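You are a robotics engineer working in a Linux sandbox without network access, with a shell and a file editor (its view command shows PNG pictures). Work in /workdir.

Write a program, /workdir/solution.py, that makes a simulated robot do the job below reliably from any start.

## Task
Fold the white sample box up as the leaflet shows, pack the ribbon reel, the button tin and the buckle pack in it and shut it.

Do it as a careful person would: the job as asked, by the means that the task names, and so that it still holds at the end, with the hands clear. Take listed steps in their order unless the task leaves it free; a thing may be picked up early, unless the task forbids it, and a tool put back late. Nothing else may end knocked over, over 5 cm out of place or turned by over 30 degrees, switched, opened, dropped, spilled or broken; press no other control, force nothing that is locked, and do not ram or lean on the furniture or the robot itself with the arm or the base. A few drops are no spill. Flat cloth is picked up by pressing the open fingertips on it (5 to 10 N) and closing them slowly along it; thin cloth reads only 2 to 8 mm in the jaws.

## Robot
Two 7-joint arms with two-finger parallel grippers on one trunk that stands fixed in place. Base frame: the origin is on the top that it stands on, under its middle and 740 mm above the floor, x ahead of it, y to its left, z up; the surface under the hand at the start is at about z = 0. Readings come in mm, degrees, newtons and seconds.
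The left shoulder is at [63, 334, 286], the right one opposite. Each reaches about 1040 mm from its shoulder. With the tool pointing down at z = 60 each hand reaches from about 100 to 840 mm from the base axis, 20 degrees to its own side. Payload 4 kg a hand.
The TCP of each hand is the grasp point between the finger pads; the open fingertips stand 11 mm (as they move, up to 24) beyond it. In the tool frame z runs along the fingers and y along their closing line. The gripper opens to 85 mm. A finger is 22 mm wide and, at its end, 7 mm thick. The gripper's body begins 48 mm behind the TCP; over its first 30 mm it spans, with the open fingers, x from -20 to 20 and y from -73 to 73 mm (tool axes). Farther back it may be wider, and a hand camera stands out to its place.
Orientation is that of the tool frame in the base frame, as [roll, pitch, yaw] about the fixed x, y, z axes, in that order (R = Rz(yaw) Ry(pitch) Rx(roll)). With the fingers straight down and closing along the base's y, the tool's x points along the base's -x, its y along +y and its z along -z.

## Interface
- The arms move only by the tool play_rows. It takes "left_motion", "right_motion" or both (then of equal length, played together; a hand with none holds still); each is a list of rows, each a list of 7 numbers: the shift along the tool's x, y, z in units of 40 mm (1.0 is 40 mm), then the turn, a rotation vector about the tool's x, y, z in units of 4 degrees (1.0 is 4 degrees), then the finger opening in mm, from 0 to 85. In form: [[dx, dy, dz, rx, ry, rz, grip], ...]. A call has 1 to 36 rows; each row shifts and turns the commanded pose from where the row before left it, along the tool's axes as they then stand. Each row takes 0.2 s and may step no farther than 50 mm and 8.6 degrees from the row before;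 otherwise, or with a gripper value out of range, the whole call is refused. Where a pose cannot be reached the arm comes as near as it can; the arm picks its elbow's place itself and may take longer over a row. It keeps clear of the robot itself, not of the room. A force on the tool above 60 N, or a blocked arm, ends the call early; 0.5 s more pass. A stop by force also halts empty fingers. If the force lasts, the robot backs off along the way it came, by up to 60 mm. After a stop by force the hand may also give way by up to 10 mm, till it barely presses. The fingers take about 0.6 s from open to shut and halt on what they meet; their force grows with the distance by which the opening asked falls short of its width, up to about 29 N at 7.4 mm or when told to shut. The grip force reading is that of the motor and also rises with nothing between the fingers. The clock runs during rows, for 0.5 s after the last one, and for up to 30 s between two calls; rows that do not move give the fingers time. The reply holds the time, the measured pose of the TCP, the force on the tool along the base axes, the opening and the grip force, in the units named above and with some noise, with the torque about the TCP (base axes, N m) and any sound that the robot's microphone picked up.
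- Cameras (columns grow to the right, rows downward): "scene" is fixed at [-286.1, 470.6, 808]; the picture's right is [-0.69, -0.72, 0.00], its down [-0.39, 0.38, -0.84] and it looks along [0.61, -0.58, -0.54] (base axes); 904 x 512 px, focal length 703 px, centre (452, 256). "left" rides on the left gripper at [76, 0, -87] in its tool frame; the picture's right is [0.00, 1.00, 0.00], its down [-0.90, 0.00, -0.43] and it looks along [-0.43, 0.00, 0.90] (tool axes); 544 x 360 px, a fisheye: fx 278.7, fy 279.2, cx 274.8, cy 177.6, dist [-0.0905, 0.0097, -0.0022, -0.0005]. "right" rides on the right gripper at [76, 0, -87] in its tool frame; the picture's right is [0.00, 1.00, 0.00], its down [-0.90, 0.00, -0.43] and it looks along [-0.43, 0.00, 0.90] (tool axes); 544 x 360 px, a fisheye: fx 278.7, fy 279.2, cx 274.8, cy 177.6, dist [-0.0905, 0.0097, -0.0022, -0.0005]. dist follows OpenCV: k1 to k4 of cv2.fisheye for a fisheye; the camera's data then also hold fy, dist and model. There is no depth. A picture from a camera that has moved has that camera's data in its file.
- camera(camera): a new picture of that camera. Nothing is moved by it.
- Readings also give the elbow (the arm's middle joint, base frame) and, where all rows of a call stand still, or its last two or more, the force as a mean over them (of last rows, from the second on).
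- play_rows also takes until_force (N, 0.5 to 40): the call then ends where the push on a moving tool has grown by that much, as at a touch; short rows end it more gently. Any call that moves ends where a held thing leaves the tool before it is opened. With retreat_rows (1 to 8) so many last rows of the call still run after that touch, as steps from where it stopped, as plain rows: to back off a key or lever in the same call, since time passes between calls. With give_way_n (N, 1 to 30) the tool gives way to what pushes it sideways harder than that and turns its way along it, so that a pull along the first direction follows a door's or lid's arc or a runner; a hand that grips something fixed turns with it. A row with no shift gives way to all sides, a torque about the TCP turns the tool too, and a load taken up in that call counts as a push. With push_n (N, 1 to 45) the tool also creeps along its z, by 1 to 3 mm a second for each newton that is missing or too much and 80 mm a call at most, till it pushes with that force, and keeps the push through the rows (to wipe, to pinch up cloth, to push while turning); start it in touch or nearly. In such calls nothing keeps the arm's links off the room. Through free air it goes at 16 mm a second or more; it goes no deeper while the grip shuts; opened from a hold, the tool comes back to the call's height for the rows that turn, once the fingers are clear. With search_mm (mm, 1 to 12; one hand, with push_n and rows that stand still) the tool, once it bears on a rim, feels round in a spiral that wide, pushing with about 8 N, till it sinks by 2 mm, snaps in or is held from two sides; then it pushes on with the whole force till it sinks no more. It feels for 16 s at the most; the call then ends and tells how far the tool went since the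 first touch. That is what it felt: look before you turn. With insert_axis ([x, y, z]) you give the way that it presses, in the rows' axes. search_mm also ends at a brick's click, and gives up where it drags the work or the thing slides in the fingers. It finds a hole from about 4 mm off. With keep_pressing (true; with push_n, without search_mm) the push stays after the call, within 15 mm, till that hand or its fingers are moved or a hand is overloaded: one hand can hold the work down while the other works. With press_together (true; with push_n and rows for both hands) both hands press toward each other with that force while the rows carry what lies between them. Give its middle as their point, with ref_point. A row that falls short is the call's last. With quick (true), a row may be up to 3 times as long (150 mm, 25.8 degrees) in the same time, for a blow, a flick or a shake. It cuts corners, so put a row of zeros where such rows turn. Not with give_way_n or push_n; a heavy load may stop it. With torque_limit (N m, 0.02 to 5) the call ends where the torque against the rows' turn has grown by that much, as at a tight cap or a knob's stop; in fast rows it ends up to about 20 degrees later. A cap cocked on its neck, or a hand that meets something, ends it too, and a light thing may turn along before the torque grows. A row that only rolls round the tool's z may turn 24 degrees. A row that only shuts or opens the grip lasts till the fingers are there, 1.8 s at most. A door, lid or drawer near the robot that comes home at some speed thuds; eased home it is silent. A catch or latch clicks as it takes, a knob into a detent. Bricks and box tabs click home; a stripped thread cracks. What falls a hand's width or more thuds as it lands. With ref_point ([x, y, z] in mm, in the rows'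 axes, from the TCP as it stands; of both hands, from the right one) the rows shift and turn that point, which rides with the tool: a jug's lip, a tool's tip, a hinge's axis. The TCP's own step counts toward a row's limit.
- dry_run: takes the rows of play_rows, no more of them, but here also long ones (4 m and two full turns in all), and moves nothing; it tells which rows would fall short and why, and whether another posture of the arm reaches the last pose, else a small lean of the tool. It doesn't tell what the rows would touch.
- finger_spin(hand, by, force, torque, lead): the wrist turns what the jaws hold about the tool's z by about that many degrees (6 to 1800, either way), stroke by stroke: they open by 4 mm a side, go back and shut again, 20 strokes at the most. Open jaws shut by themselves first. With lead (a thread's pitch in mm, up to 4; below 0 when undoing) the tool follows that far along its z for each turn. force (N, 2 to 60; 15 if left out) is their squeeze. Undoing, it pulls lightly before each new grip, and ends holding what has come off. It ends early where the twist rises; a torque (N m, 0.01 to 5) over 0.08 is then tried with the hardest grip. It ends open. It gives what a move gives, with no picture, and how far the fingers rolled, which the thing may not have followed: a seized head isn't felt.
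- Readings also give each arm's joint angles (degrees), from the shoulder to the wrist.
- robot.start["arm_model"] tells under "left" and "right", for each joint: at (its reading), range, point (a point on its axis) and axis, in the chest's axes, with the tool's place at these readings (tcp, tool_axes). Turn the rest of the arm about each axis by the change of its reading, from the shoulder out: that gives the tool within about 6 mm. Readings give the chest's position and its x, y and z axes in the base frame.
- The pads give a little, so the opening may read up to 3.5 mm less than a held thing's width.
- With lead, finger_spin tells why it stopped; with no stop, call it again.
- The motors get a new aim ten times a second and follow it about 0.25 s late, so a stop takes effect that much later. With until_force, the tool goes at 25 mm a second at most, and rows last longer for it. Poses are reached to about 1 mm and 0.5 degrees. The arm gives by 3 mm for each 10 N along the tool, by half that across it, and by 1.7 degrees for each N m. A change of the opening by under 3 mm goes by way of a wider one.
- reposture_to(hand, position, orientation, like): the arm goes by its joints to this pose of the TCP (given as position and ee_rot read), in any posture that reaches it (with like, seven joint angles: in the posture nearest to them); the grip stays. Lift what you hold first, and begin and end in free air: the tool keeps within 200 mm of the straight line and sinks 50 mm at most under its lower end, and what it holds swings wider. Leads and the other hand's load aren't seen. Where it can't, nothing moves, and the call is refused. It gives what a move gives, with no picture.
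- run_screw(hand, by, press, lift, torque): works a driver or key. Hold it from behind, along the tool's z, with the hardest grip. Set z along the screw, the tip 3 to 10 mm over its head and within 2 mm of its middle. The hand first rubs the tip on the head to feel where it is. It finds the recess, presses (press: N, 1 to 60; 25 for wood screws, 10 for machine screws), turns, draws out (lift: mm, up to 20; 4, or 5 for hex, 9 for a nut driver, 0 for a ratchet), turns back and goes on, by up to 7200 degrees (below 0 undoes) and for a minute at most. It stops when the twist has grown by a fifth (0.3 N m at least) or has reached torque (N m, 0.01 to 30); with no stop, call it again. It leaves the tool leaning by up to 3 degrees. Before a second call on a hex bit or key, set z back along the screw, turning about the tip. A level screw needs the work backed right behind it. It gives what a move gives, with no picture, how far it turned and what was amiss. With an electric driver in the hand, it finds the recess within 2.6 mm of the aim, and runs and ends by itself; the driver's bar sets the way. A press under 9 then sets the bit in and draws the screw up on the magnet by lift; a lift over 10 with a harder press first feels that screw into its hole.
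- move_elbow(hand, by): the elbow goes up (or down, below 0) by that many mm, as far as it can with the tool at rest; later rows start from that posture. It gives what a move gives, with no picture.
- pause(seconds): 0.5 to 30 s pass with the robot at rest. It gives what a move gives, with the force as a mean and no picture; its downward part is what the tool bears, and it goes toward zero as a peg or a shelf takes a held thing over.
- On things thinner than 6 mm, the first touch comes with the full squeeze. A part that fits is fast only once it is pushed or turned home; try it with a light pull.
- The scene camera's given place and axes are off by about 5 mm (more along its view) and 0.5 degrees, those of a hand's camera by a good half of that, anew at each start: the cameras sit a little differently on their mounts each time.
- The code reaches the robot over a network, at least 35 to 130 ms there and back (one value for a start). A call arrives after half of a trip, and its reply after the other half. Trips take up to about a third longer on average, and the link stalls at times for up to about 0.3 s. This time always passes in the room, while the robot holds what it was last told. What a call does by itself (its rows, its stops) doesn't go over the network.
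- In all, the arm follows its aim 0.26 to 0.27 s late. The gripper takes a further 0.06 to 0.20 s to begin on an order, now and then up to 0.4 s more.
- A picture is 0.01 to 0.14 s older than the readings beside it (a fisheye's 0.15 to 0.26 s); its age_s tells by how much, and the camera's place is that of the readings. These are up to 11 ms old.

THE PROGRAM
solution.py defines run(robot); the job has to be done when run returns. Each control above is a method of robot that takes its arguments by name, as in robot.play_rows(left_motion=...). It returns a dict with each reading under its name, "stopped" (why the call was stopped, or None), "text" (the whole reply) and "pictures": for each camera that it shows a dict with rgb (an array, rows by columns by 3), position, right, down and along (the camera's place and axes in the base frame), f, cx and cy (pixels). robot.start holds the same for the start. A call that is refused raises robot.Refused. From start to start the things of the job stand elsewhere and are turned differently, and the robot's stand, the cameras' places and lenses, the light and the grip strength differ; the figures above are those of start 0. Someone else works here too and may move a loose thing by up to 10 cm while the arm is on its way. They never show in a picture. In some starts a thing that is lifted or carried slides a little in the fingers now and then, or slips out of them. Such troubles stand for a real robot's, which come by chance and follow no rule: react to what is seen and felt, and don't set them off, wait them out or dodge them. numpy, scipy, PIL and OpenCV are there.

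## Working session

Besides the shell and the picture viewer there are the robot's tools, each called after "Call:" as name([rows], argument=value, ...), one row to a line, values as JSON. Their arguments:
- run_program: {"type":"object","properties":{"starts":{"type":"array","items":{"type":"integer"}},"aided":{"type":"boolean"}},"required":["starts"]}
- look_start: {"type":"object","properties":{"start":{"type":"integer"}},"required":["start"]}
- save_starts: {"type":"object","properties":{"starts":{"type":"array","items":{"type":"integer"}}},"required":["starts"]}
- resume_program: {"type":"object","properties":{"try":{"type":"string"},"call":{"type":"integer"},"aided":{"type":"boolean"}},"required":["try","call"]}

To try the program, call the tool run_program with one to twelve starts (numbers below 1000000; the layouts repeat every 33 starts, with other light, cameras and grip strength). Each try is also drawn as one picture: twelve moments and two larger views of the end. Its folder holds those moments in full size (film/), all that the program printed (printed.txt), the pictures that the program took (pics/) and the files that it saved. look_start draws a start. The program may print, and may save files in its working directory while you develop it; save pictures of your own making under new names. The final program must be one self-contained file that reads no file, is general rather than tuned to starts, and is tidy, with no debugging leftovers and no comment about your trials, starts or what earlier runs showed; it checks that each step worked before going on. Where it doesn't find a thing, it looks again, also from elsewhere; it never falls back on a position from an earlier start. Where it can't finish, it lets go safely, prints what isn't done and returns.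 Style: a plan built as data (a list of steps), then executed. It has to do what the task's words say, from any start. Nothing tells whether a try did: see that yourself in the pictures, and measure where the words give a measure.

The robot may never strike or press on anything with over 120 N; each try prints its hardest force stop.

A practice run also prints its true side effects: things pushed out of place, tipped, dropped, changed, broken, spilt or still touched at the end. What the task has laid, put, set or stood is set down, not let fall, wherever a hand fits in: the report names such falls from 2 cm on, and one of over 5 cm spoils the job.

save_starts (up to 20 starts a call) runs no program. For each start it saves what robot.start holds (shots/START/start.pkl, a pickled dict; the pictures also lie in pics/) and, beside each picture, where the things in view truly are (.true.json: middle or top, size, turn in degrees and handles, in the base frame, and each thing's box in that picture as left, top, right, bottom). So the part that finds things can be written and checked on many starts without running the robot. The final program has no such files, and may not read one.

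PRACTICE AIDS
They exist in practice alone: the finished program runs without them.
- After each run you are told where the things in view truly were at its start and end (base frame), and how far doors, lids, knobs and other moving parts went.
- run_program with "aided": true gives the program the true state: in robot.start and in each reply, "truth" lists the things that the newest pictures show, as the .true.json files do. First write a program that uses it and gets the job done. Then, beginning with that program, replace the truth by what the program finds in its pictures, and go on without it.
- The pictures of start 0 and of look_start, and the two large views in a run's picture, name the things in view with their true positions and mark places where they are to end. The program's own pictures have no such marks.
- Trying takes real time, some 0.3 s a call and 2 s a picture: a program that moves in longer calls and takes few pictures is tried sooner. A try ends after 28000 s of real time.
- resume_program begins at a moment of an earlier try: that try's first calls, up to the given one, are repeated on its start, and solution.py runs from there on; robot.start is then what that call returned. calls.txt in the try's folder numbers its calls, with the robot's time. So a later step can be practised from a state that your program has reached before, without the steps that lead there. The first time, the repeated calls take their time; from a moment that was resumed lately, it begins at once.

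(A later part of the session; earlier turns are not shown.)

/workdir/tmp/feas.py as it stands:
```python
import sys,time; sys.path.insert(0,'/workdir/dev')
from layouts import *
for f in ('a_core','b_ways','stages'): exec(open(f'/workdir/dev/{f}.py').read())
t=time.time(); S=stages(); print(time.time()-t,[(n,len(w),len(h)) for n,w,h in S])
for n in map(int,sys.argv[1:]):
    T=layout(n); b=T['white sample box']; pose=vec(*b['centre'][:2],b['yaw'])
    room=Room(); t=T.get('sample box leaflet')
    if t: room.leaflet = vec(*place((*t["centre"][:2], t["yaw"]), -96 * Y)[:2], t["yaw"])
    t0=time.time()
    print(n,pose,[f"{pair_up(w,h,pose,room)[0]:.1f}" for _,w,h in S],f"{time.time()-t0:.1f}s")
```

```bash
cd /workdir; cat dev/a_core.py
```

```text
"""Folds the white sample box, packs the three trimmings in it and shuts it.

Lengths are in mm, angles in degrees, forces in N.  The box frame has its origin on the table
under the middle of the box's floor, y toward the lid and z up.
"""
import re

import cv2
import numpy as np
from scipy.optimize import least_squares
from scipy.spatial import cKDTree
from scipy.spatial.distance import cdist
from scipy.spatial.transform import Rotation

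X, Y, Z = np.eye(3)
HANDS = ("left", "right")


class Trouble(Exception):
    """A step did not come out as it should."""


# ---------------------------------------------------------------- geometry

def vec(*values):
    return np.array(values, float)


def unit(v):
    return v / np.linalg.norm(v, axis=-1, keepdims=True)


def sin(a):
    return np.sin(np.radians(a))


def cos(a):
    return np.cos(np.radians(a))


def bearing(v):
    return np.degrees(np.arctan2(v[..., 1], v[..., 0]))


def heading(a):
    return np.stack([cos(a), sin(a), np.zeros_like(a, dtype=float)], -1)


def wrap(a):
    return (a + 180) % 360 - 180


def turn(rotvec):
    return Rotation.from_rotvec(rotvec, degrees=True).as_matrix()


def spin(a):
    return turn(np.multiply.outer(a, Z))


def angle_between(R0, R1):
    return np.degrees(Rotation.from_matrix(R0.T @ R1).magnitude())


def downward(yaw, lean=np.zeros(3)):
    """A tool that points down with its x toward yaw; the wrist then leans by the level vector lean."""
    return turn(np.cross(Z, lean)) @ spin(yaw) @ np.diag([1.0, -1.0, -1.0])


def place(pose, points):
    """Points of a frame that lies on the table at pose = (x, y, yaw), in the base frame."""
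    return points @ spin(pose[2]).T + vec(pose[0], pose[1], 0)


def unplace(pose, points):
    return (points - vec(pose[0], pose[1], 0)) @ spin(pose[2])


def segment_distance(points, a, b):
    d = points - a
    t = np.clip(d @ (b - a) / ((b - a) @ (b - a)), 0, 1)
    return np.linalg.norm(d - t[..., None] * (b - a), axis=-1)


def along(a, b, step):
    return np.linspace(a, b, max(2, int(np.ceil(np.linalg.norm(np.subtract(b, a)) / step)) + 1))


def inside(polygon, points):
    """Whether the points lie in a convex polygon."""
    edges = np.roll(polygon, -1, 0) - polygon
    d = points[..., None, :2] - polygon
    side = edges[:, 0] * d[..., 1] - edges[:, 1] * d[..., 0]
    return (side >= 0).all(-1) | (side <= 0).all(-1)


# ---------------------------------------------------------------- the box

CARD = 3.0
HALF_W, HALF_D, WALL = 96.5, 86.6, 51.0
EAR_Y, LID_HALF_W, LID_Y, FLAP_Y = 83.2, 92.1, 137.6, 300.5
TOP_Y, INNER_Y, INNER_END = -137.6, -144.4, -191.0


def both_sides(*right_half):
    return [*right_half, *[(-x, y) for x, y in right_half[::-1]]]


def blank_panels():
    """name: (parent, point of the crease, direction from the crease into the panel, outline), as cut."""
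    panels = {
        "floor": (None, None, None, both_sides((HALF_W, -HALF_D), (HALF_W, HALF_D))),
        "front": ("floor", -HALF_D * Y, -Y, both_sides((HALF_W, TOP_Y), (HALF_W, -HALF_D))),
        "top": ("front", TOP_Y * Y, -Y, both_sides((92.5, INNER_Y), (92.5, TOP_Y))),
        "inner": ("top", INNER_Y * Y, -Y, both_sides((90, INNER_END), (92.5, INNER_Y))),
        "back": ("floor", HALF_D * Y, Y, both_sides((95, HALF_D), (95, LID_Y))),
        "lid": ("back", LID_Y * Y, Y, both_sides((LID_HALF_W, LID_Y), (LID_HALF_W, FLAP_Y))),
        "flap": ("lid", FLAP_Y * Y, Y, both_sides((86, FLAP_Y), (78, 343))),
    }
    for s, hand in ((-1, "left"), (1, "right")):
        def mirrored(*points, ys=1):
            return [(s * x, ys * y) for x, y in points]
        panels[hand + " side"] = ("floor", s * HALF_W * X, s * X,
                                  mirrored((HALF_W, -EAR_Y), (148, -EAR_Y), (148, EAR_Y), (HALF_W, EAR_Y)))
        panels[hand + " wing"] = ("lid", s * LID_HALF_W * X + 231 * Y, s * X,
                                  mirrored((LID_HALF_W, 143), (104, 146), (118, 156), (128, 170), (132, 185),
                                           (132, 277), (LID_HALF_W, 293)))
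        for ys, end in ((-1, "front"), (1, "back")):
            panels[f"{hand} {end} ear"] = (hand + " side", ys * EAR_Y * Y, ys * Y,
                                           mirrored((98.5, EAR_Y), (146, EAR_Y), (146, 122), (136, 141),
                                                    (98.5, 141), ys=ys))
    return {name: (*p[:3], np.array(p[3], float)) for name, p in panels.items()}


PANELS = blank_panels()


def panel_frames(angles):
    """For each panel, (R, t) that takes its flat points to the box frame with the creases at these angles."""
    frames = {"floor": (np.eye(3), np.zeros(3))}
    for name, (parent, point, outward, _) in PANELS.items():
        if parent:
            R0, t0 = frames[parent]
            R = turn(np.cross(outward, Z) * angles.get(name, 0))
            pivot = point + CARD / 2 * Z
            frames[name] = (R0 @ R, R0 @ (pivot - R @ pivot) + t0)
    return frames


def panel_samples(outline, step=12):
    rim = np.vstack([along(a, b, step) for a, b in zip(outline, np.roll(outline, -1, 0))])
    lo, hi = outline.min(0), outline.max(0)
    grid = np.mgrid[lo[0]:hi[0]:step, lo[1]:hi[1]:step].reshape(2, -1).T
    flat = np.vstack([rim, grid[inside(outline, grid)]])
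    return np.c_[flat, np.full(len(flat), CARD / 2)]


SAMPLES = {name: panel_samples(panel[3]) for name, panel in PANELS.items()}


def card_points(angles):
    """Points all over the card, in the box frame."""
    return np.vstack([SAMPLES[name] @ R.T + t for name, (R, t) in panel_frames(angles).items()])


# ---------------------------------------------------------------- the robot's shape and reach

UPPER_ARM, FOREARM, WRIST_TO_TCP = 420.8, 314.3, 309.5
SHOULDER = {"left": vec(60, 330, 285.7), "right": vec(60, -330, 285.7)}
POLE = [(vec(0, 0, 0), vec(0, 0, 40), 52), (vec(-80, 0, 105), vec(52, 0, 105), 34),
        (vec(0, 0, 110), vec(-250, 0, 1060), 22)]
FEET = [(s * vec(1, 1, 0), s + 10 * Z, 50) for s in SHOULDER.values()]
FINGER_BALLS = 4


def other(hand):
    return HANDS[1 - HANDS.index(hand)]


def tip_length(gap):
    """How far the fingertips stand beyond the TCP."""
    return np.interp(gap, (0, 20, 40, 60, 85), (24, 24.2, 22.8, 18.8, 11.2))


def hand_balls(gap):
    """Balls (x, y, z, radius) that cover a hand, in the tool frame; the fingers' come first."""
    tip, y = tip_length(gap), gap / 2
    pairs = [(0, y + 3, tip - 10, 11), (0, y + 5, tip - 28, 12), (0, y + 12, tip - 48, 17),
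             (0, 28 + 0.7 * y, tip - 68, 19), (0, 44 + 0.25 * y, -64 - 0.25 * y, 20), (0, 18, -74, 26),
             (56, 28, -152, 25)]
    singles = [(0, 0, -112, 41), (-42, 0, -102, 22), (80, 0, -100, 23), (52, 0, -112, 14),
               (0, 0, -150, 39), (0, 0, -190, 39), (0, 0, -230, 39), (0, 0, -268, 42), (0, 0, -WRIST_TO_TCP, 50)]
    return np.array([(x, s * y, z, r) for x, y, z, r in pairs for s in (1, -1)] + singles)


def hand_centres(P, R, gap):
    """Centres (n, balls, 3) of a hand's balls at n poses."""
    gaps = np.broadcast_to(gap, len(P))
    kinds, index = np.unique(gaps, return_inverse=True)
    local = np.array([hand_balls(g)[:, :3] for g in kinds])[index]
    return P[:, None] + local @ R.transpose(0, 2, 1)


HAND_RADII = hand_balls(0)[:, 3]
FOREARM_AT, UPPER_AT = vec(0.17, 0.34, 0.5, 0.67, 0.84, 1.0), vec(0.15, 0.3, 0.45, 0.6, 0.75, 0.88)
ARM_RADII = np.r_[HAND_RADII, 44, 44, 46, 48, 50, 58, np.full(6, 52)]


def arm_centres(hand, centres, elbow):
    """Adds the balls of the forearm and the upper arm to those of a hand."""
    wrist, shoulder = centres[:, -1], SHOULDER[hand]
    return np.concatenate([centres, wrist[:, None] + FOREARM_AT[:, None] * (elbow - wrist)[:, None],
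                           shoulder + UPPER_AT[:, None] * (elbow - shoulder)[:, None]], 1)


def posture(hand, P, R):
    """The elbow-up posture at n poses: the room left to the joints' ends (as mm), the elbow, the last joint."""
    axis = R[:, :, 2]
    reach = P - WRIST_TO_TCP * axis - SHOULDER[hand]
    d = np.linalg.norm(reach, axis=1)
    toward = reach / d[:, None]
    hinge = unit(np.cross(Z, toward))
    first = np.clip((UPPER_ARM ** 2 - FOREARM ** 2 + d ** 2) / (2 * d), 0, UPPER_ARM)
    upper = first[:, None] * toward + np.sqrt(UPPER_ARM ** 2 - first ** 2)[:, None] * np.cross(toward, hinge)
    forearm = unit(reach - upper)
    bend = np.degrees(np.arccos(np.clip((forearm * axis).sum(1), -1, 1)))
    wrist_hinge = np.cross(forearm, axis)
    wrist_hinge = unit(wrist_hinge * np.sign((wrist_hinge * hinge).sum(1))[:, None] + 0.1 * hinge)
    roll = np.degrees(np.arctan2((wrist_hinge * R[:, :, 0]).sum(1), -(wrist_hinge * R[:, :, 1]).sum(1)))
    room = np.min([722 - d, d - 246, 3 * (115 - bend), 1.5 * (170 - abs(roll)), 2 * (170 - abs(bearing(reach))),
                   np.hypot(reach[:, 0], reach[:, 1]) - 120], 0)
    return room, SHOULDER[hand] + upper, roll


def to_chart(hand, P, R):
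    """Poses as (bearing, radius and height of the wrist, lean out and across, roll): straight lines
    in these terms keep the tool pointing down and never wind the wrist past its end."""
    wrist = P - WRIST_TO_TCP * R[:, :, 2] - SHOULDER[hand] * vec(1, 1, 0)
    azimuth = bearing(wrist)
    local = spin(-azimuth) @ R
    up = -local[:, :, 2]
    lean = np.degrees(np.arccos(np.clip(up[:, 2], -1, 1)))[:, None] * heading(bearing(up))
    roll = bearing((turn(-np.cross(Z, lean)) @ local)[:, :, 0])
    return np.c_[azimuth, np.hypot(wrist[:, 0], wrist[:, 1]), wrist[:, 2], lean[:, :2], roll]


def from_chart(hand, C):
    R = spin(C[:, 0]) @ downward(C[:, 5], np.c_[C[:, 3:5], np.zeros(len(C))])
    wrist = SHOULDER[hand] * vec(1, 1, 0) + C[:, 1:2] * heading(C[:, 0]) + C[:, 2:3] * Z
    return wrist + WRIST_TO_TCP * R[:, :, 2], R


CHART_SCALE = vec(8, 1, 1, 5.5, 5.5, 3)


class Room:
    """What the arms must keep clear of, besides each other and the box."""

    def __init__(self):
        self.leaflet = None
        self.clutter = []

    def distance(self, points):
        """From points to the robot's fixed parts and to the things that stand on the table."""
        d = [segment_distance(points, a, b) - r for a, b, r in POLE + FEET + self.clutter]
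        if self.leaflet is not None:
            q = unplace(self.leaflet, points)
            beyond = np.maximum(abs(q[..., 0]) - LEAFLET_W / 2, 0)
            q[..., 0] = 0
            d += [np.hypot(beyond, segment_distance(q, np.zeros(3), end)) - 4 for end in (LEAFLET_TOP, LEAFLET_HEEL)]
        return np.min(d, 0)

    def clearance(self, centres):
        """Of whole arms (n, balls, 3); the upper arm, which begins at a foot, is left out at its root."""
        keep = np.r_[:len(ARM_RADII) - len(UPPER_AT), -3, -2, -1]
        return (self.distance(centres[:, keep]) - ARM_RADII[keep]).min(1)


LEAFLET_W = 420
LEAFLET_TOP, LEAFLET_HEEL = vec(0, 135, 265), vec(0, 193, 0)


def ball_gap(a, radii_a, b, radii_b):
    """Least gap of each of n sets of balls a (n, k, 3) to all the balls b (..., m, 3)."""
    b = b.reshape(-1, 3)
    d = cdist(a.reshape(-1, 3), b) - np.resize(radii_b, len(b))
    return (d.min(1).reshape(a.shape[:2]) - radii_a).min(1)


# ---------------------------------------------------------------- moving the arms

class Arms:
    """The robot's controls, in terms of poses in the base frame."""

    def __init__(self, robot):
        self.robot = robot
        self.reply = robot.start
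        self.gap = {hand: 85.0 for hand in HANDS}
        self.carrier = None
        self.random = np.random.default_rng(0)

    def pose(self, hand):
        return (vec(*self.reply[hand + "_position"]),
                Rotation.from_euler("xyz", self.reply[hand + "_ee_rot"], degrees=True).as_matrix())

    def force(self, hand):
        return vec(*self.reply[hand + "_contact_force"])

    def centres(self, hand):
        p, R = self.pose(hand)
        return arm_centres(hand, hand_centres(p[None], R[None], self.gap[hand]), vec(*self.reply[hand + "_elbow"])[None])

    def rows(self, hand, poses, step, twist):
        """The rows that lead through the poses, each with the pose that it ends at."""
        p, R = self.pose(hand)
        rows = []
        for p1, R1, *gap in poses:
            self.gap[hand] = float(gap[0]) if gap else self.gap[hand]
            rotvec = Rotation.from_matrix(R.T @ R1).as_rotvec(degrees=True)
            n = int(np.ceil(max(np.linalg.norm(p1 - p) / step, np.linalg.norm(rotvec) / twist, 1)))
            shift = (p1 - p) / n
            for _ in range(n):
                row = [*(R.T @ shift / 40).tolist(), *(rotvec / n / 4).tolist(), self.gap[hand]]
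                p, R = p + shift, R @ turn(rotvec / n)
                rows.append((row, (p, R, self.gap[hand])))
        return rows

    def play(self, hand, poses, step=48, twist=8.4, push=None, **options):
        """Moves through poses (p, R) or (p, R, gap); push is a force (base frame) to keep up meanwhile.
        Returns whether a stop ended the move.  Card that slides off an empty hand doesn't stop it."""
        while poses:
            if push is not None:
                options.update(push_n=float(np.linalg.norm(push)), insert_axis=unit(push @ self.pose(hand)[1]).tolist())
            rows, ends = zip(*self.rows(hand, poses, step, twist))
            self.reply = self.robot.play_rows(**{hand + "_motion": list(rows[:36])}, **options)
            stop, done = self.reply["stopped"], 36
            if stop:
                if "left the tool" not in stop or self.carrier == hand:
                    return True
                done = max(1, int(re.search(r"row (\d+)", stop)[1]) - 1)
            poses = ends[done:]
        return False

    def reach(self, hand, p, R, within=0.8):
        """Goes straight to a pose and takes out the error that a long move leaves."""
        for _ in range(3):
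            if np.linalg.norm(self.pose(hand)[0] - p) < within and angle_between(self.pose(hand)[1], R) < 1:
                return
            self.play(hand, [(p, R)])
        if np.linalg.norm(self.pose(hand)[0] - p) > within + 3:
            raise Trouble(f"the {hand} hand does not reach its pose")

    def shift(self, hand, by, **options):
        p, R = self.pose(hand)
        return self.play(hand, [(p + by, R)], **options)

    def touch(self, hand, by, force=2.5):
        return self.shift(hand, by, step=5, until_force=force)

    def stay(self, hand, rows, **options):
        return self.play(hand, [self.pose(hand)] * rows, **options)

    def set_gap(self, hand, gap):
        if gap != self.gap[hand]:
            self.gap[hand] = float(gap)
            self.reply = self.robot.play_rows(**{hand + "_motion": [[0, 0, 0, 0, 0, 0, float(gap)]]})

    def pause(self, seconds):
        self.reply = self.robot.pause(seconds=seconds)

    def picture(self, camera):
        return self.robot.camera(camera=camera)["pictures"][camera]

    def route(self, hand, p, R, gap, room, card, margin=22):
        """Poses that lead the hand to (p, R), clear of the room, the card and the other arm; or None."""
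        others, tree = self.centres(other(hand)), cKDTree(card)
        widest = max(gap, self.gap[hand])

        def clearance(C):
            P, Rs = from_chart(hand, C)
            joints, elbow, _ = posture(hand, P, Rs)
            hands = [hand_centres(P, Rs, g) for g in {gap, widest}]
            arm = arm_centres(hand, hands[0], elbow)
            return np.min([joints + margin, room.clearance(arm), ball_gap(arm, ARM_RADII, others, ARM_RADII) - 5]
                          + [(np.minimum(tree.query(h)[0], h[..., 2]) - HAND_RADII).min(1) for h in hands], 0)

        here = self.pose(hand)
        ends = to_chart(hand, np.array([here[0], p]), np.array([here[1], R]))
        at_ends = np.minimum(clearance(ends), margin) - 3

        def free(a, b):
            C = along(a * CHART_SCALE, b * CHART_SCALE, 16)
            need = (at_ends + 0.15 * cdist(C, ends * CHART_SCALE)).min(1)
            return (clearance(C / CHART_SCALE) >= np.minimum(need, margin)).all()

        def length(path):
            return np.linalg.norm(np.diff(path, axis=0) * CHART_SCALE, axis=1).sum()

        def candidates():
            yield ends
            for rise in (40, 90, 160, 250, 330):
                raised = ends.copy()
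                raised[:, 2] = np.maximum(ends[:, 2], ends[:, 2].min() + rise)
                yield np.array([ends[0], *raised, ends[1]])
            paths = []
            for _ in range(600):
                raised = ends + self.random.normal(size=(2, 6)) * vec(4, 30, 0, 4, 4, 0)
                raised[:, 2] += self.random.uniform(0, 300, 2)
                via = raised.mean(0) + self.random.normal(size=6) * vec(20, 130, 60, 8, 8, 30)
                paths.append(np.array([ends[0], raised[0], via, raised[1], ends[1]]))
            yield from sorted(paths, key=length)

        for path in candidates():
            if all(free(a, b) for a, b in zip(path, path[1:])):
                return self.thin_out(hand, path)
        return None

    @staticmethod
    def thin_out(hand, path):
        """Poses along a path of the chart, each as far from the last as one row goes."""
        poses = []
        for a, b in zip(path, path[1:]):
            P, R = from_chart(hand, along(a * CHART_SCALE, b * CHART_SCALE, 4) / CHART_SCALE)
            last = 0
            for i in range(1, len(P)):
                if i == len(P) - 1 or np.linalg.norm(P[i + 1] - P[last]) > 47 or angle_between(R[last], R[i + 1]) > 8.2:
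                    poses.append((P[i], R[i]))
                    last = i
        return poses
```

```bash
cd /workdir; cat dev/b_ways.py
```

```text
# ---------------------------------------------------------------- ways to do a stroke

class Way:
    """One way to do a stroke: named runs of poses (p, R, gap) in the box frame, and what speaks against it."""

    def __init__(self, cost, **runs):
        self.cost, self.runs = cost, runs
        poses = [pose for run in runs.values() for pose in run[:-1:3] + run[-1:]]
        self.P, self.R, self.gaps = (np.array(column) for column in zip(*poses))
        self.centres = hand_centres(self.P, self.R, self.gaps)


class Finger:
    """The part of a hand that pushes: the pad of the hinder finger, or the narrow side of the shut fingers."""

    def __init__(self, toward, roll, back=0, side=0, gap=0, foremost=False):
        self.gap = float(gap)
        self.R = turn(toward * side) @ turn(np.cross(toward, Z) * back) @ downward(bearing(toward) + roll)
        ahead = toward @ self.R
        if roll % 180:
            edge = [(x, (1 if foremost else -1) * np.sign(ahead[1]) * gap / 2, tip_length(gap)) for x in (-11, 11)]
        else:
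            edge = [(11 * np.sign(ahead[0]), y, tip_length(gap)) for y in (-7, 7)]
        edge = np.array(edge) @ self.R.T
        self.reach = edge.mean(0)
        self.reach[2] = edge[:, 2].min()

    def at(self, point):
        return point - self.reach, self.R, self.gap


def crease_of(name):
    """The middle of a panel's crease, the direction into the panel and its width, in the flat blank."""
    _, point, outward, outline = PANELS[name]
    return point + CARD / 2 * Z, outward, ((outline - point[:2]) @ outward[:2]).max()


def swung(outward, angle):
    return cos(angle) * outward + sin(angle) * Z


def lift_runs(finger, crease, outward, width, up_to):
    """Down beside a flat panel's edge, against it, and up with it."""
    foot = crease * vec(1, 1, 0) + width * outward
    angles = np.linspace(0, up_to, int(up_to / 14) + 1)
    radii = width - np.interp(angles, (0, 42), (0, 2))
    return dict(near=[finger.at(foot + 12 * outward + 25 * Z), finger.at(foot + 7 * outward + 4 * Z)],
                lift=[finger.at(crease + r * swung(outward, a) - CARD / 2 * Z) for a, r in zip(angles, radii)])


def fold_ways(name, places, up_to):
    """Ways to lift a flat panel by its edge and to bend it over."""
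    crease, outward, width = crease_of(name)
    ways = []
    for shift in places:
        point = crease + shift * np.cross(Z, outward)
        for roll in (90, -90):
            for side in (0,):
                wide, narrow = Finger(-outward, roll, 4.5, side, 60), Finger(-outward, roll, 10, side, 36)
                lift = lift_runs(wide, point, outward, width, 42)
                radius = width - 11
                over = [wide.at(point + (width - 2) * cos(42) * f * outward + (radius - 3) * Z) for f in (0.65, 0.25)]
                over += [narrow.at(point + radius * swung(outward, a) + CARD / 2 * swung(outward, a - 90))
                         for a in np.r_[np.arange(95, up_to - 4, 10), up_to]]
                away = over[-2:1:-2] + [(over[2][0] + 30 * Z + 10 * outward, *over[2][1:])]
                ways.append(Way(abs(side) / 10, **lift, over=over, away=away))
    return ways


def hold_ways(points, leans=(0, 12, 24, 36)):
    """Ways to press on the card with the shut fingers."""
    ways = []
    corners = np.array([(x, y, 24) for x in (-11, 11) for y in (-7, 7)])
    for lean in leans:
        for toward in np.arange(0, 360, 30) if lean else [0]:
            for roll in np.arange(0, 360, 45):
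                R = downward(toward + roll, lean * heading(toward))
                reach = R @ (24 * Z) * vec(1, 1, 0) + (corners @ R.T)[:, 2].min() * Z
                ways += [Way(lean / 20, down=[(p - reach - h * R[:, 2], R, 0.0) for h in (40, 0)]) for p in points]
    return ways


def clear_of(ways, card, margin, skip=0):
    """The ways whose hand, but for its first balls, keeps off these points of the card."""
    tree = cKDTree(card)
    return [w for w in ways if (tree.query(w.centres[:, skip:])[0] - HAND_RADII[skip:]).min() > margin]


def shortfall(value, wanted):
    """What it costs to have less room than wanted; with none at all it can't be done."""
    return np.where(value > 0, 4 * np.clip(1 - value / wanted, 0, 1) ** 2, np.inf)


def rate(hand, ways, pose, room):
    """For a hand and the box at pose: (cost, way, balls of the arm) of the ways that can be done, best first."""
    starts = np.cumsum([0] + [len(w.P) for w in ways])
    P = place(pose, np.vstack([w.P for w in ways]))
    joints, elbow, _ = posture(hand, P, spin(pose[2]) @ np.vstack([w.R for w in ways]))
    cost = vec(*[w.cost for w in ways]) + shortfall(np.minimum.reduceat(joints, starts[:-1]), 30)
    rated = []
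    live = np.flatnonzero(np.isfinite(cost))
    if len(live):
        rows = np.concatenate([np.arange(starts[i], starts[i + 1]) for i in live])
        balls = arm_centres(hand, place(pose, np.vstack([ways[i].centres for i in live])), elbow[rows])
        cuts = np.cumsum([0] + [len(ways[i].P) for i in live])
        cost = cost[live] + shortfall(np.minimum.reduceat(room.clearance(balls), cuts[:-1]) - 10, 30)
        rated = [(c, ways[i], balls[a:b]) for c, i, a, b in zip(cost, live, cuts, cuts[1:]) if np.isfinite(c)]
    return sorted(rated, key=lambda entry: entry[0])


def pair_up(ways, holds, pose, room, held=None, enough=0):
    """The cheapest (cost, worker, way, hold) of all; held = (hand, hold) costs less, as it is there already."""
    best = (np.inf, None, None, None)
    for worker in HANDS:
        strokes = rate(worker, ways, pose, room)
        if not strokes or strokes[0][0] >= best[0]:
            continue
        helps = [(cost + 3, hold, balls) for cost, hold, balls in rate(other(worker), holds, pose, room)]
        if held and held[0] != worker:
            helps = [(0.0, hold, balls) for _, hold, balls in rate(held[0], [held[1]], pose, room)] + helps
        if not helps:
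            continue
        help_cost = vec(*[entry[0] for entry in helps])
        help_balls = np.array([entry[2][-1] for entry in helps])
        for cost, way, balls in strokes:
            hopeful = np.flatnonzero(cost + help_cost < best[0])
            for some in np.array_split(hopeful, len(hopeful) // 60 + 1):
                some = some[cost + help_cost[some] < best[0]]
                if len(some):
                    gaps = ball_gap(help_balls[some], ARM_RADII, balls, ARM_RADII)
                    total = cost + help_cost[some] + shortfall(gaps - 20, 30)
                    if total.min() < best[0]:
                        best = (total.min(), worker, way, helps[some[total.argmin()]][1])
            if best[0] < enough:
                return best
    return best


def ear_ways(name, side_angle, up_to):
    """Ways to sweep an ear of a standing side round to the inside."""
    side = PANELS[name][0]
    R, t = panel_frames({side: side_angle})[side]
    outward, end = PANELS[side][2], PANELS[name][2]
    inward = R @ Z
    hinge = R @ (HALF_W * outward + 20 * outward + EAR_Y * end + CARD / 2 * Z) + t
    ways = []
    for yaw in np.arange(0, 360, 45):
        for lean in (0,):
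            tool = downward(yaw, lean * end)
            outline = np.array([(x, y, 24) for x in (-11, 11) for y in (-9, 9)]) @ tool.T
            middle = outline.mean(0)
            sweep = []
            angles = np.r_[np.arange(-60, up_to, 15), up_to, up_to - 25, up_to - 50, 80, 65]
            heights = np.r_[np.interp(angles[:-4], (0, 60, 110, up_to), (12, 14, 28, 17)), 12, 10, 8, 7]
            for a, height, radius in zip(angles, heights, np.interp(angles, (60, 105), (45, 38))):
                lengthwise, ahead = cos(a) * end + sin(a) * inward, cos(a) * inward - sin(a) * end
                corner = (outline - middle)[((outline - middle) @ ahead).argmax()]
                point = hinge + radius * lengthwise - (CARD / 2 + corner @ ahead) * ahead
                sweep.append((point * vec(1, 1, 0) + height * Z - middle, tool, 0.0))
            up = [(sweep[0][0] + 8 * outward - 10 * end + h * Z, tool, 0.0) for h in (50, 0)]
            ways.append(Way(0, near=up, sweep=sweep[:-4], away=sweep[-4:] + [(sweep[-1][0] + 60 * Z, tool, 0.0)]))
    return ways


def roll_ways():
    """Ways to lift the front wall, to roll its inner wall over the ears and to pinch it home."""
    crease = vec(0, (TOP_Y + INNER_Y) / 2, CARD / 2)
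    ways = []
    for roll in (90, -90):
        def inner(y, z, back, gap):
            return Finger(Y, roll, back, 0, gap, foremost=True).at(vec(0, y, z))
        under = [inner(-212, 45, 10, 0), inner(-208, 3, 10, 0)]
        up = [inner(y, z, 10, 0) for y, z in ((-197, 4), (-194, 20), (-188, 36), (-178, 50), (-165, 62), (-149, 73),
                                              (-131, 81), (-112, 86))] + [inner(-94, 88, 15, 50)]
        over = [inner(y, z, 20, 50) for y, z in ((-72, 86), (-58, 78), (-49, 68), (-45, 56))]
        down = [inner(*point) for point in ((-46, 46, 18, 46), (-50, 36, 14, 41), (-56, 26, 8, 34), (-59, 17, 3, 31),
                                            (-59, 6, 0, 31))]
        ways.append(Way(0, **lift_runs(Finger(Y, roll, 4.5, 0, 60), crease, -Y, crease[1] - INNER_END, 57), under=under,
                        up=up, over=over, down=down, pinch=[inner(y, 6, 0, gap) for y, gap in ((-70, 19), (-78, 10), (-83.2, 0))]))
    return ways


BACK_CREASE, LID_HINGE = vec(0, HALF_D, CARD / 2), vec(0, HALF_D, CARD / 2 + WALL)
LID_LENGTH = FLAP_Y - LID_Y + CARD / 2


def lid_tip(x, angle, depth=20):
    """Where a fingertip goes to push the lid, with back wall and lid turned by this angle in all."""
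    if angle < 90:
        return BACK_CREASE + x * X + (WALL + LID_LENGTH) * swung(Y, angle) - depth * swung(Y, 80)
    return LID_HINGE + x * X + (LID_LENGTH - depth) * swung(Y, angle) + CARD / 2 * swung(Y, angle - 90)


def back_ways():
    """Ways to take the lid by a wing and to swing it up until the back wall nearly stands."""
    ways = []
    for s in (1, -1):
        for yaw in (90, -90):
            for first, last in ((-15, 30), (-25, 15), (0, 30)):
                grip = vec(s * (LID_HALF_W - 3), 255, 26) - BACK_CREASE
                def at(angle, gap, up=0):
                    lean = np.interp(angle, (0, last + 40), (first, last))
                    R = turn(X * lean) @ turn(-s * 6 * Y) @ downward(yaw)
                    return BACK_CREASE + turn(X * angle) @ grip - (12 + up) * R[:, 2], R, gap
                swing = [at(a, 0) for a in np.linspace(0, last + 40, 9)]
                ways.append(Way((30 - last) / 10, near=[at(0, 30, 55), at(0, 30)], swing=swing,
                                away=[at(last + 40, 50), at(last + 40, 50, 50)]))
    return ways


def shut_ways():
    """Ways to get behind the open lid and to push it over and down."""
    ways = []
    for x in (0, -45, 45):
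        for roll in (0, 180):
            finger = Finger(-Y, roll, 10)
            near = [finger.at(lid_tip(x, 30) + 30 * Y + h * Z) for h in (90, 0)]
            ways.append(Way(0, near=near, over=[finger.at(lid_tip(x, a)) for a in np.arange(30, 141, 10)],
                            down=[finger.at(lid_tip(x, a)) for a in np.arange(145, 181, 5)]))
    return ways
```

```bash
cd /workdir; cat dev/c_job.py; cat dev/stages.py; cat dev/z_dev.py
```

```text
# ---------------------------------------------------------------- the job

GIVE = 0.6


class Job:
    def __init__(self, robot):
        self.arms = Arms(robot)
        self.room = Room()
        self.box = None
        self.angles = {}
        self.held = None

    def card(self):
        return place(self.box, card_points(self.angles))

    def posed(self, run, by=np.zeros(3)):
        """Poses of the box frame in the base frame."""
        return [(place(self.box, p) + by, spin(self.box[2]) @ R, gap) for p, R, gap in run]

    def go(self, hand, p, R, gap):
        """Brings a hand to a pose through free air."""
        arms = self.arms
        route = arms.route(hand, p, R, gap, self.room, self.card())
        if route is None and not (self.held and self.held[0] != hand):
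            self.park(other(hand))
            route = arms.route(hand, p, R, gap, self.room, self.card())
        if route is None:
            raise Trouble(f"there is no free path for the {hand} hand")
        if arms.play(hand, [(*pose, gap) for pose in route]):
            raise Trouble(f"the {hand} hand met something on its way")
        arms.reach(hand, p, R, 2.5)

    def park(self, hand, keep_off=None):
        """Takes a hand up and out of the other one's way."""
        arms = self.arms
        here = to_chart(hand, *(v[None] for v in arms.pose(hand)))[0]
        C = np.array([(azimuth, radius, height, 0, 0, np.clip(here[5], -120, 120))
                      for azimuth in np.arange(-100, 101, 10) for radius in (300, 380, 460, 540)
                      for height in (500, 600, 700)])
        P, R = from_chart(hand, C)
        joints, elbow, _ = posture(hand, P, R)
        balls = arm_centres(hand, hand_centres(P, R, arms.gap[hand]), elbow)
        others = arms.centres(other(hand))
        others = others if keep_off is None else np.vstack([others.reshape(-1, 3), keep_off.reshape(-1, 3)])
        cost = (np.linalg.norm((C - here) * CHART_SCALE, axis=1) / 200 + shortfall(joints, 30)
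                + shortfall(self.room.clearance(balls) - 25, 40)
                + 3 * shortfall(ball_gap(balls, ARM_RADII, others, ARM_RADII) - 40, 120))
        for i in np.argsort(cost)[:8]:
            route = arms.route(hand, P[i], R[i], arms.gap[hand], self.room, self.card())
            if np.isfinite(cost[i]) and route is not None:
                arms.play(hand, route)
                return

    def make_room(self, hand, way):
        """Parks the other hand if it is where this one has to work."""
        balls = rate(hand, [way], self.box, self.room)[0][2]
        if ball_gap(self.arms.centres(other(hand)), ARM_RADII, balls, ARM_RADII)[0] < 60:
            self.park(other(hand), balls)

    def let_go(self):
        """The pressing hand aims well below the table, so it rises straight until it is free."""
        if self.held:
            hand, self.held = self.held[0], None
            p, R = self.arms.pose(hand)
            self.arms.shift(hand, 38 * Z)
            self.arms.play(hand, [(p - 45 * R[:, 2], R)])

    def hold(self, hand, way, force):
        """Presses the card down and keeps it so."""
        arms = self.arms
        if self.held == (hand, way):
            return
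        self.let_go()
        self.make_room(hand, way)
        above, (p, R, _) = self.posed(way.runs["down"])
        self.go(hand, *above)
        arms.play(hand, [(p + 4 * Z, R)])
        arms.touch(hand, -12 * Z)
        self.held = hand, way
        for force in (force, 0.75 * force, 0.55 * force):
            blocked = arms.stay(hand, 4, push=-force * Z, keep_pressing=True)
            for _ in range(3):
                aside = arms.force(hand) * vec(1, 1, 0)
                if not blocked and np.linalg.norm(aside) > 2.5:
                    blocked = arms.shift(hand, GIVE * aside, push=-force * Z, keep_pressing=True)
            if not blocked:
                return
        raise Trouble("the box can't be held down")

    def begin(self, ways, holds, force=38):
        """Picks the hands and a way, holds the box down and brings the working hand to the way's start."""
        held = self.held if self.held and self.held[1] in holds else None
        cost, hand, way, hold = pair_up(ways, holds, self.box, self.room, held)
        if hand is None:
            raise Trouble("the hands can't get at it")
        self.hold(other(hand), hold, force)
        self.from_truth()
        self.go(hand, *self.posed(next(iter(way.runs.values())))[0])
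        return hand, way

    def lift_edge(self, hand, way, inward, force=14):
        """Presses a fingertip against a flat panel's edge and carries it up by friction; tells if it came along."""
        arms = self.arms
        inward = spin(self.box[2]) @ inward
        p, R, _ = self.posed(way.runs["near"])[-1]
        arms.reach(hand, p, R)
        arms.touch(hand, -7 * Z, 2)
        arms.shift(hand, 12 * inward - 1.2 * Z, step=5)
        for _ in range(4):
            felt = arms.force(hand)
            missing = force + felt @ inward
            if missing < 2.5:
                break
            arms.shift(hand, min(missing / 2, 5) * inward + np.clip(felt[2] - 4, -3, 6) / 3.3 * Z)
        self.note("edge", hand)
        off = arms.pose(hand)[0] - self.posed(way.runs["lift"])[0][0]
        arms.play(hand, self.posed(way.runs["lift"][1:], off + 1.5 * Z))
        self.box[:2] += (off @ inward - 1.5) * inward[:2]
        self.note("lifted", hand, off)
        return np.linalg.norm(arms.force(hand)) > 2.5

    def fold(self, name, ways, holds, wait):
        arms = self.arms
        for attempt in range(4):
            hand, way = self.begin(ways, holds)
            if self.lift_edge(hand, way, -PANELS[name][2]):
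                arms.play(hand, self.posed(way.runs["over"]))
                arms.play(hand, self.posed(way.runs["over"][-1:]))
                arms.pause(wait)
                caught = arms.reply[hand + "_mean force"][2] > 1.2
                self.note("over", hand, arms.reply[hand + "_mean force"])
                arms.play(hand, self.posed(way.runs["away"]))
                self.note("away", hand)
                if caught:
                    return
            else:
                arms.shift(hand, 25 * Z + 20 * spin(self.box[2]) @ PANELS[name][2])
        raise Trouble(f"the {name} does not come up")
def stages():
    """(name, ways, holds) in order, with the box as it then should be."""
    floor = hold_ways([vec(x, y, CARD) for x, y in ((0, 0), (0, 50), (0, -50), (-45, 0), (45, 0))])
    lid = hold_ways([vec(x, y, CARD) for x, y in ((0, 220), (0, 170), (0, 265), (-45, 220), (45, 220))])
    angles, out = {}, []
    def raised(*variants):
        card = np.vstack([card_points({**angles, **v}) for v in variants or [{}]])
        return card[card[:, 2] > 8]
    for name in ("right side", "left side"):
        out.append((name, fold_ways(name, (0, -40, 40), 161), clear_of(floor, raised(*[{name: a} for a in (60, 90, 115, 140, 165)]), 4)))
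        angles[name] = 92
    for name in ("left front ear", "right front ear", "right back ear", "left back ear"):
        out.append((name, ear_ways(name, 92, 148), clear_of(floor, raised(), 4)))
        angles[name] = 84
    out.append(("front", roll_ways(), clear_of(hold_ways([vec(x, 50, CARD) for x in (0, -40, 40)]), raised(), 4)))
    angles.update(front=90, top=90, inner=90)
    for name, places in (("flap", (0, -40, 40)), ("right wing", (0, -25, 25)), ("left wing", (0, -25, 25))):
        out.append((name, fold_ways(name, places, 170), clear_of(lid, raised(*[{name: a} for a in (60, 90, 115, 140, 165)]), 4)))
        angles[name] = 98
    out.append(("back", back_ways(), clear_of(hold_ways([vec(x, y, CARD) for x in (0, -45, 45) for y in (-45, -20)]), raised(dict(back=75)), 4)))
    angles.update(back=90)
    out.append(("shut", shut_ways(), clear_of(hold_ways([vec(x, -83, 54) for x in (0, -60, 60)], (24, 36, 45)), raised(dict(lid=40), dict(lid=55)), 4, FINGER_BALLS)))
    return out


# ================================================================ development glue
import pickle, base64, time
np.set_printoptions(precision=1, suppress=True, linewidth=200)
SHORT = {"front wall": "front", "wall top": "top", "inner wall": "inner", "back wall": "back", "lid flap": "flap",
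         "left lid wing": "left wing", "right lid wing": "right wing", "": "box"}


class Spy:
    """Counts the calls and keeps the truth."""
    known = set()
    def __init__(self, robot, count=0):
        self.r, self.count, self.T, self.Refused, self.start = robot, count, {}, robot.Refused, robot.start
        self.keep(robot.start)

    def keep(self, reply):
        self.seen = set()
        for t in reply.get("truth") or []:
            n = t["name"].replace("white sample box", "").strip()
            self.T[SHORT.get(n, n)] = t
            self.seen.add(SHORT.get(n, n))

    def __getattr__(self, name):
        def call(**k):
            reply = getattr(self.r, name)(**k)
            self.count += 1
            self.keep(reply)
            text = reply.get("text", "")
            if reply.get("stopped") and "as was asked" not in reply["stopped"]:
                print("   STOP", self.count, reply["stopped"])
            for k in reply:
                if k not in Spy.known and k not in self.start and not any(w in k for w in ("mean", "stopped", "taken", "pressing", "stops so", "joints")): Spy.known.add(k); print("   KEY", self.count, k, str(reply[k])[:100])
            for word in ("click", "thud", "crack", "short", "sound", "heard"):
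                if word in text:
                    i = text.index(word)
                    print("   TEXT", self.count, text[max(0, i - 80):i + 100].replace("\n", " | "))
                    break
            return reply
        return call


class DevJob(Job):
    told = {}
    def from_truth(self):
        T = self.arms.robot.T
        self.box = vec(*T["box"]["centre"][:2], T["box"]["yaw"])
        self.angles = {n: t["now"] for n, t in T.items() if "now" in t}
        if "sample box leaflet" in T:
            t = T["sample box leaflet"]
            self.room.leaflet = vec(*place((*t["centre"][:2], t["yaw"]), -96 * Y)[:2], t["yaw"])

    def note(self, what, hand=None, *more):
        spy, arms = self.arms.robot, self.arms
        b = spy.T["box"]
        s = f"[{spy.count} t{arms.reply['clock']:.0f}] {what}"
        if hand:
            s += f" {hand} tcp{unplace(self.box, arms.pose(hand)[0])} F{arms.force(hand) @ spin(self.box[2])}"
        if self.held: s += f" H{arms.force(self.held[0]) @ spin(self.box[2])}"
        print(s, *more, "|", *[int(v) for v in b["centre"][:2]], int(b["yaw"]), f"tilt{b['tilt']}" if b["tilt"] else "",
              " ".join(f"{''.join(w[0] for w in n.split()) if ' ' in n else n}={t['now']:.0f}"
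                       for n, t in spy.T.items() if "now" in t and abs(t["now"] - self.told.get(n, 0)) > 1.5))
        self.told.update({n: t["now"] for n, t in spy.T.items() if "now" in t and abs(t["now"] - self.told.get(n, 0)) > 1.5})

    def save(self, name):
        spy = self.arms.robot
        held = self.held and (self.held[0], self.held[1].runs)
        state = dict(count=spy.count, T=spy.T, box=self.box, angles=self.angles, held=held, gap=self.arms.gap,
                     room=self.room.__dict__, extra=getattr(self, "extra", None))
        pickle.dump(state, open(f"state_{name}.pkl", "wb"))
        print(f"=== saved {name} at call {spy.count}")


def make_job(robot):
    state = pickle.loads(base64.b64decode(STATE)) if STATE else None
    job = DevJob(Spy(robot, state["count"] if state else 0))
    if state:
        job.arms.robot.T = {**state["T"], **job.arms.robot.T}
        job.box, job.angles, job.arms.gap, job.extra = state["box"], state["angles"], state["gap"], state["extra"]
        job.room.__dict__.update(state["room"])
        job.held = state["held"] and (state["held"][0], Way(0, **state["held"][1]))
    elif robot.start["clock"] > 1:
        for hand in HANDS:
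            g = robot.start[hand + "_finger_gap"]
            job.arms.gap[hand] = 0.0 if g < 2 else min(85.0, g)
            if robot.start[hand + "_contact_force"][2] > 10: job.held = hand, None
        job.arms.picture("scene")
    return job
```

```bash
cd /workdir; cat dev/x4.py; echo ------------; cat dev/x6.py; echo -----------; cat dev/tmp/feas.py; cat dev/layouts.py
```

```text
def ear(job, name, ways, holds):
    arms = job.arms
    hand, way = job.begin(ways, holds)
    arms.play(hand, job.posed(way.runs["near"] + way.runs["sweep"]))
    arms.pause(3)
    job.note("swept", hand, arms.reply[hand + "_mean force"])
    arms.play(hand, job.posed(way.runs["away"]))
    job.note("away", hand)


def front(job, ways, holds):
    arms = job.arms
    for k in range(3):
        hand, way = job.begin(ways, holds)
        if job.lift_edge(hand, way, Y): break
        arms.shift(hand, 25 * Z - 20 * spin(job.box[2]) @ Y)
    arms.play(hand, job.posed(way.runs["under"] + way.runs["up"]))
    runs = way.runs
    def note(s): job.note(s, hand, arms.reply[hand + "_finger_gap"], arms.reply[hand + "_grip_force"])
    note("up")
    if arms.play(hand, job.posed(runs["over"] + runs["down"]), until_force=20):
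        note("JAM"); raise Trouble("jam")
    note("down")
    arms.play(hand, job.posed(runs["pinch"])); note("pinch")
    Rb = spin(job.box[2])
    for k in range(3):
        if arms.reply[hand + "_finger_gap"] < 12: break
        arms.shift(hand, Rb @ vec(0, -4, 2)); note("shove")
    arms.set_gap(hand, 30); note("open")
    arms.shift(hand, 60 * Z)
    p, R = arms.pose(hand)
    arms.play(hand, [(place(job.box, vec(0, -79, 24 + 64)), R, 0)] * 3)
    arms.touch(hand, -15 * Z, 3)
    note("top")
    arms.stay(hand, 8, push=-22 * Z)
    note("press")
    arms.shift(hand, 50 * Z)
    note("free")


def back(job, ways, holds):
    arms = job.arms
    hand, way = job.begin(ways, holds, 20)
    arms.play(hand, job.posed(way.runs["near"]))
    arms.set_gap(hand, 0)
    job.note("gripped", hand, arms.reply[hand + "_finger_gap"])
    for k in range(1, len(way.runs["swing"]), 2):
        arms.play(hand, job.posed(way.runs["swing"][k:k + 2]))
        job.note("swing", hand, arms.reply[hand + "_finger_gap"])
    arms.pause(4)
    job.note("over", hand, arms.reply[hand + "_mean force"])
    arms.set_gap(hand, 50)
    arms.play(hand, job.posed(way.runs["away"]))
    job.note("away", hand)
    job.let_go()
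    job.save("back")


def shut(job, ways, holds):
    arms = job.arms
    hand, way = job.begin(ways, holds, 15)
    arms.play(hand, job.posed(way.runs["near"] + way.runs["over"][:5]))
    job.note("up", hand)
    for pose in way.runs["over"][5:]:
        arms.play(hand, job.posed([pose]))
        job.note("over", hand)
    job.let_go()
    job.park(other(hand))
    job.save("half")
    for pose in way.runs["down"]:
        stopped = arms.play(hand, job.posed([pose]), until_force=12)
        job.note("down", hand)
        if stopped: break
    arms.picture("scene"); arms.picture(other(hand))
    arms.pause(4)
    job.note("shut", hand, arms.reply[hand + "_mean force"])
    arms.shift(hand, 100 * Z)
    job.note("free", hand)
    arms.pause(5)
    job.note("free", hand)


def run(robot):
    job = make_job(robot); job.from_truth()
    for name, ways, holds in stages()[-2 if robot.start['clock'] > 1 else 0:]:
        job.from_truth()
        if "ear" in name: ear(job, name, ear_ways(name, job.angles[PANELS[name][0]], 148), holds)
        elif name in ("front", "back", "shut"): globals()[name](job, ways, holds)
        else: job.fold(name, ways, holds, 4)
------------
def flap_ways(swing=60):
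    ways = []
    for x in (0, -40, 40):
        for roll in (90, -90):
            R = downward(roll + 90)
            def at(a, gap, up=0):
                crease = BACK_CREASE + x * X + (FLAP_Y - HALF_D + 1) * swung(Y, a)
                return crease + (16 + 24 + up) * Z, R, gap
            ways.append(Way(0, near=[at(0, 40, 50), at(0, 40)], swing=[at(a, 0) for a in np.linspace(0, swing, 9)], away=[at(swing, 60), at(swing, 60, 50)]))
    return ways


def back(job, ways, holds):
    arms = job.arms
    hand, way = job.begin(flap_ways(SWING), holds, 20)
    arms.play(hand, job.posed(way.runs["near"]))
    arms.set_gap(hand, 0)
    job.note("gripped", hand, arms.reply[hand + "_finger_gap"])
    for k in range(1, len(way.runs["swing"]), 4):
        arms.play(hand, job.posed(way.runs["swing"][k:k + 4]))
        arms.picture("scene")
        job.note("swing", hand, arms.reply[hand + "_finger_gap"])
    arms.pause(3)
    arms.set_gap(hand, 60)
    arms.play(hand, job.posed(way.runs["away"]))
    job.let_go()
    arms.picture("scene")
    job.note("away", hand)


def shut(job, ways, holds):
    arms = job.arms
    ways = [w for w in ways if w.P[0][0] == 0] or ways
    hand, way = job.begin(ways, holds, 20)
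    x = way.P[0][0]
    finger = Finger(-Y, 0 if np.allclose(Finger(-Y, 0, 10).R, way.R[0]) else 180, 10)
    arms.play(hand, job.posed([finger.at(lid_tip(x, 20, 20) + 70 * Y + h * Z) for h in (140, 0)]))
    arms.play(hand, job.posed([finger.at(lid_tip(x, a, 30 + max(0, a - 50) * 0.5) - 3 * Y) for a in (25, 32, 40, 50, 60, 70, 80, 90, 100)]))
    def at(a, s):
        return finger.at(LID_HINGE + x * X + s * swung(Y, a) + CARD / 2 * swung(Y, a - 90))
    def look(what, h=hand):
        arms.pause(0.5)
        f = vec(*arms.reply[h + "_mean force"]) @ spin(job.box[2])
        arms.picture("scene")
        job.note(what, h, np.round(f, 2).tolist())
    arms.play(hand, job.posed([at(a, s) for a, s in ((110, 90), (116, 65), (122, 45), (130, 42), (140, 42))])); look("140")
    guide = other(hand)
    job.let_go()
    options = []
    for roll in (0, 180, 90, -90):
        g = Finger(Y, roll, 25)
        if roll % 180: g.reach[1] += 7
        crease = LID_HINGE + (FLAP_Y - LID_Y) * swung(Y, 162)
        sweep = [g.at(crease + 30 * swung(Y, a) + CARD / 2 * swung(Y, a - 90)) for a in np.arange(190, 268, 11)]
        options.append(Way(0 if roll % 180 == 0 else 1, near=[(sweep[0][0] + vec(0, -60, 0), g.R, 0.0)], sweep=sweep))
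    gw = rate(guide, options, job.box, job.room)[0][1]
    job.go(guide, *job.posed(gw.runs["near"])[0])
    arms.play(hand, job.posed([at(a, s) for a, s in ((150, 44), (156, 45), (161, 46))])); look("161")
    job.from_truth()
    arms.play(guide, job.posed(gw.runs["sweep"])); look("guided", guide)
    arms.picture(guide)
    for a in (165, 169, 172):
        arms.play(hand, job.posed([at(a, 46)]), until_force=10); look(str(a))
    arms.shift(guide, spin(job.box[2]) @ vec(0, -50, 20)); look("guide off")
    for a in (176, 181):
        arms.play(hand, job.posed([at(a, 46)]), until_force=10); look(str(a))
    arms.shift(hand, 40 * Z); arms.pause(3); look("free")
    job.from_truth()
    arms.play(hand, job.posed([(at(180, 145)[0] + 60 * Z, finger.R, 0)]))
    arms.touch(hand, -70 * Z, 8); look("front press")
    arms.pause(20); look("held")
    arms.shift(hand, 60 * Z); arms.pause(1); look("free")
    arms.pause(15); look("later")


SWING = 60
def run(robot):
    job = make_job(robot); job.from_truth()
    S = stages()
    for name, ways, holds in S[-2:]:
        job.from_truth()
        globals()[name](job, ways, holds)
-----------
import json,glob,numpy as np
def layout(n):
    T={}
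    for f in glob.glob(f'/workdir/shots/{n}/pics/000_*.true.json'):
        for t in json.load(open(f))['things']: T[t['name']]=t
    return T
STARTS=[n if n!=8 else 41 for n in range(33)]
if __name__=='__main__':
    for n in STARTS:
        T=layout(n); f=lambda k:(T[k]['centre'][:2],T[k]['yaw']) if k in T else None
        print(n,f('white sample box'),f('sample box leaflet'),f('ribbon reel'),f('button tin'),f('buckle pack'),[ (k,T[k].get('centre')) for k in T if 'sample box' not in k and k not in('ribbon reel','button tin','buckle pack')])cat: dev/tmp/feas.py: No such file or directory
```

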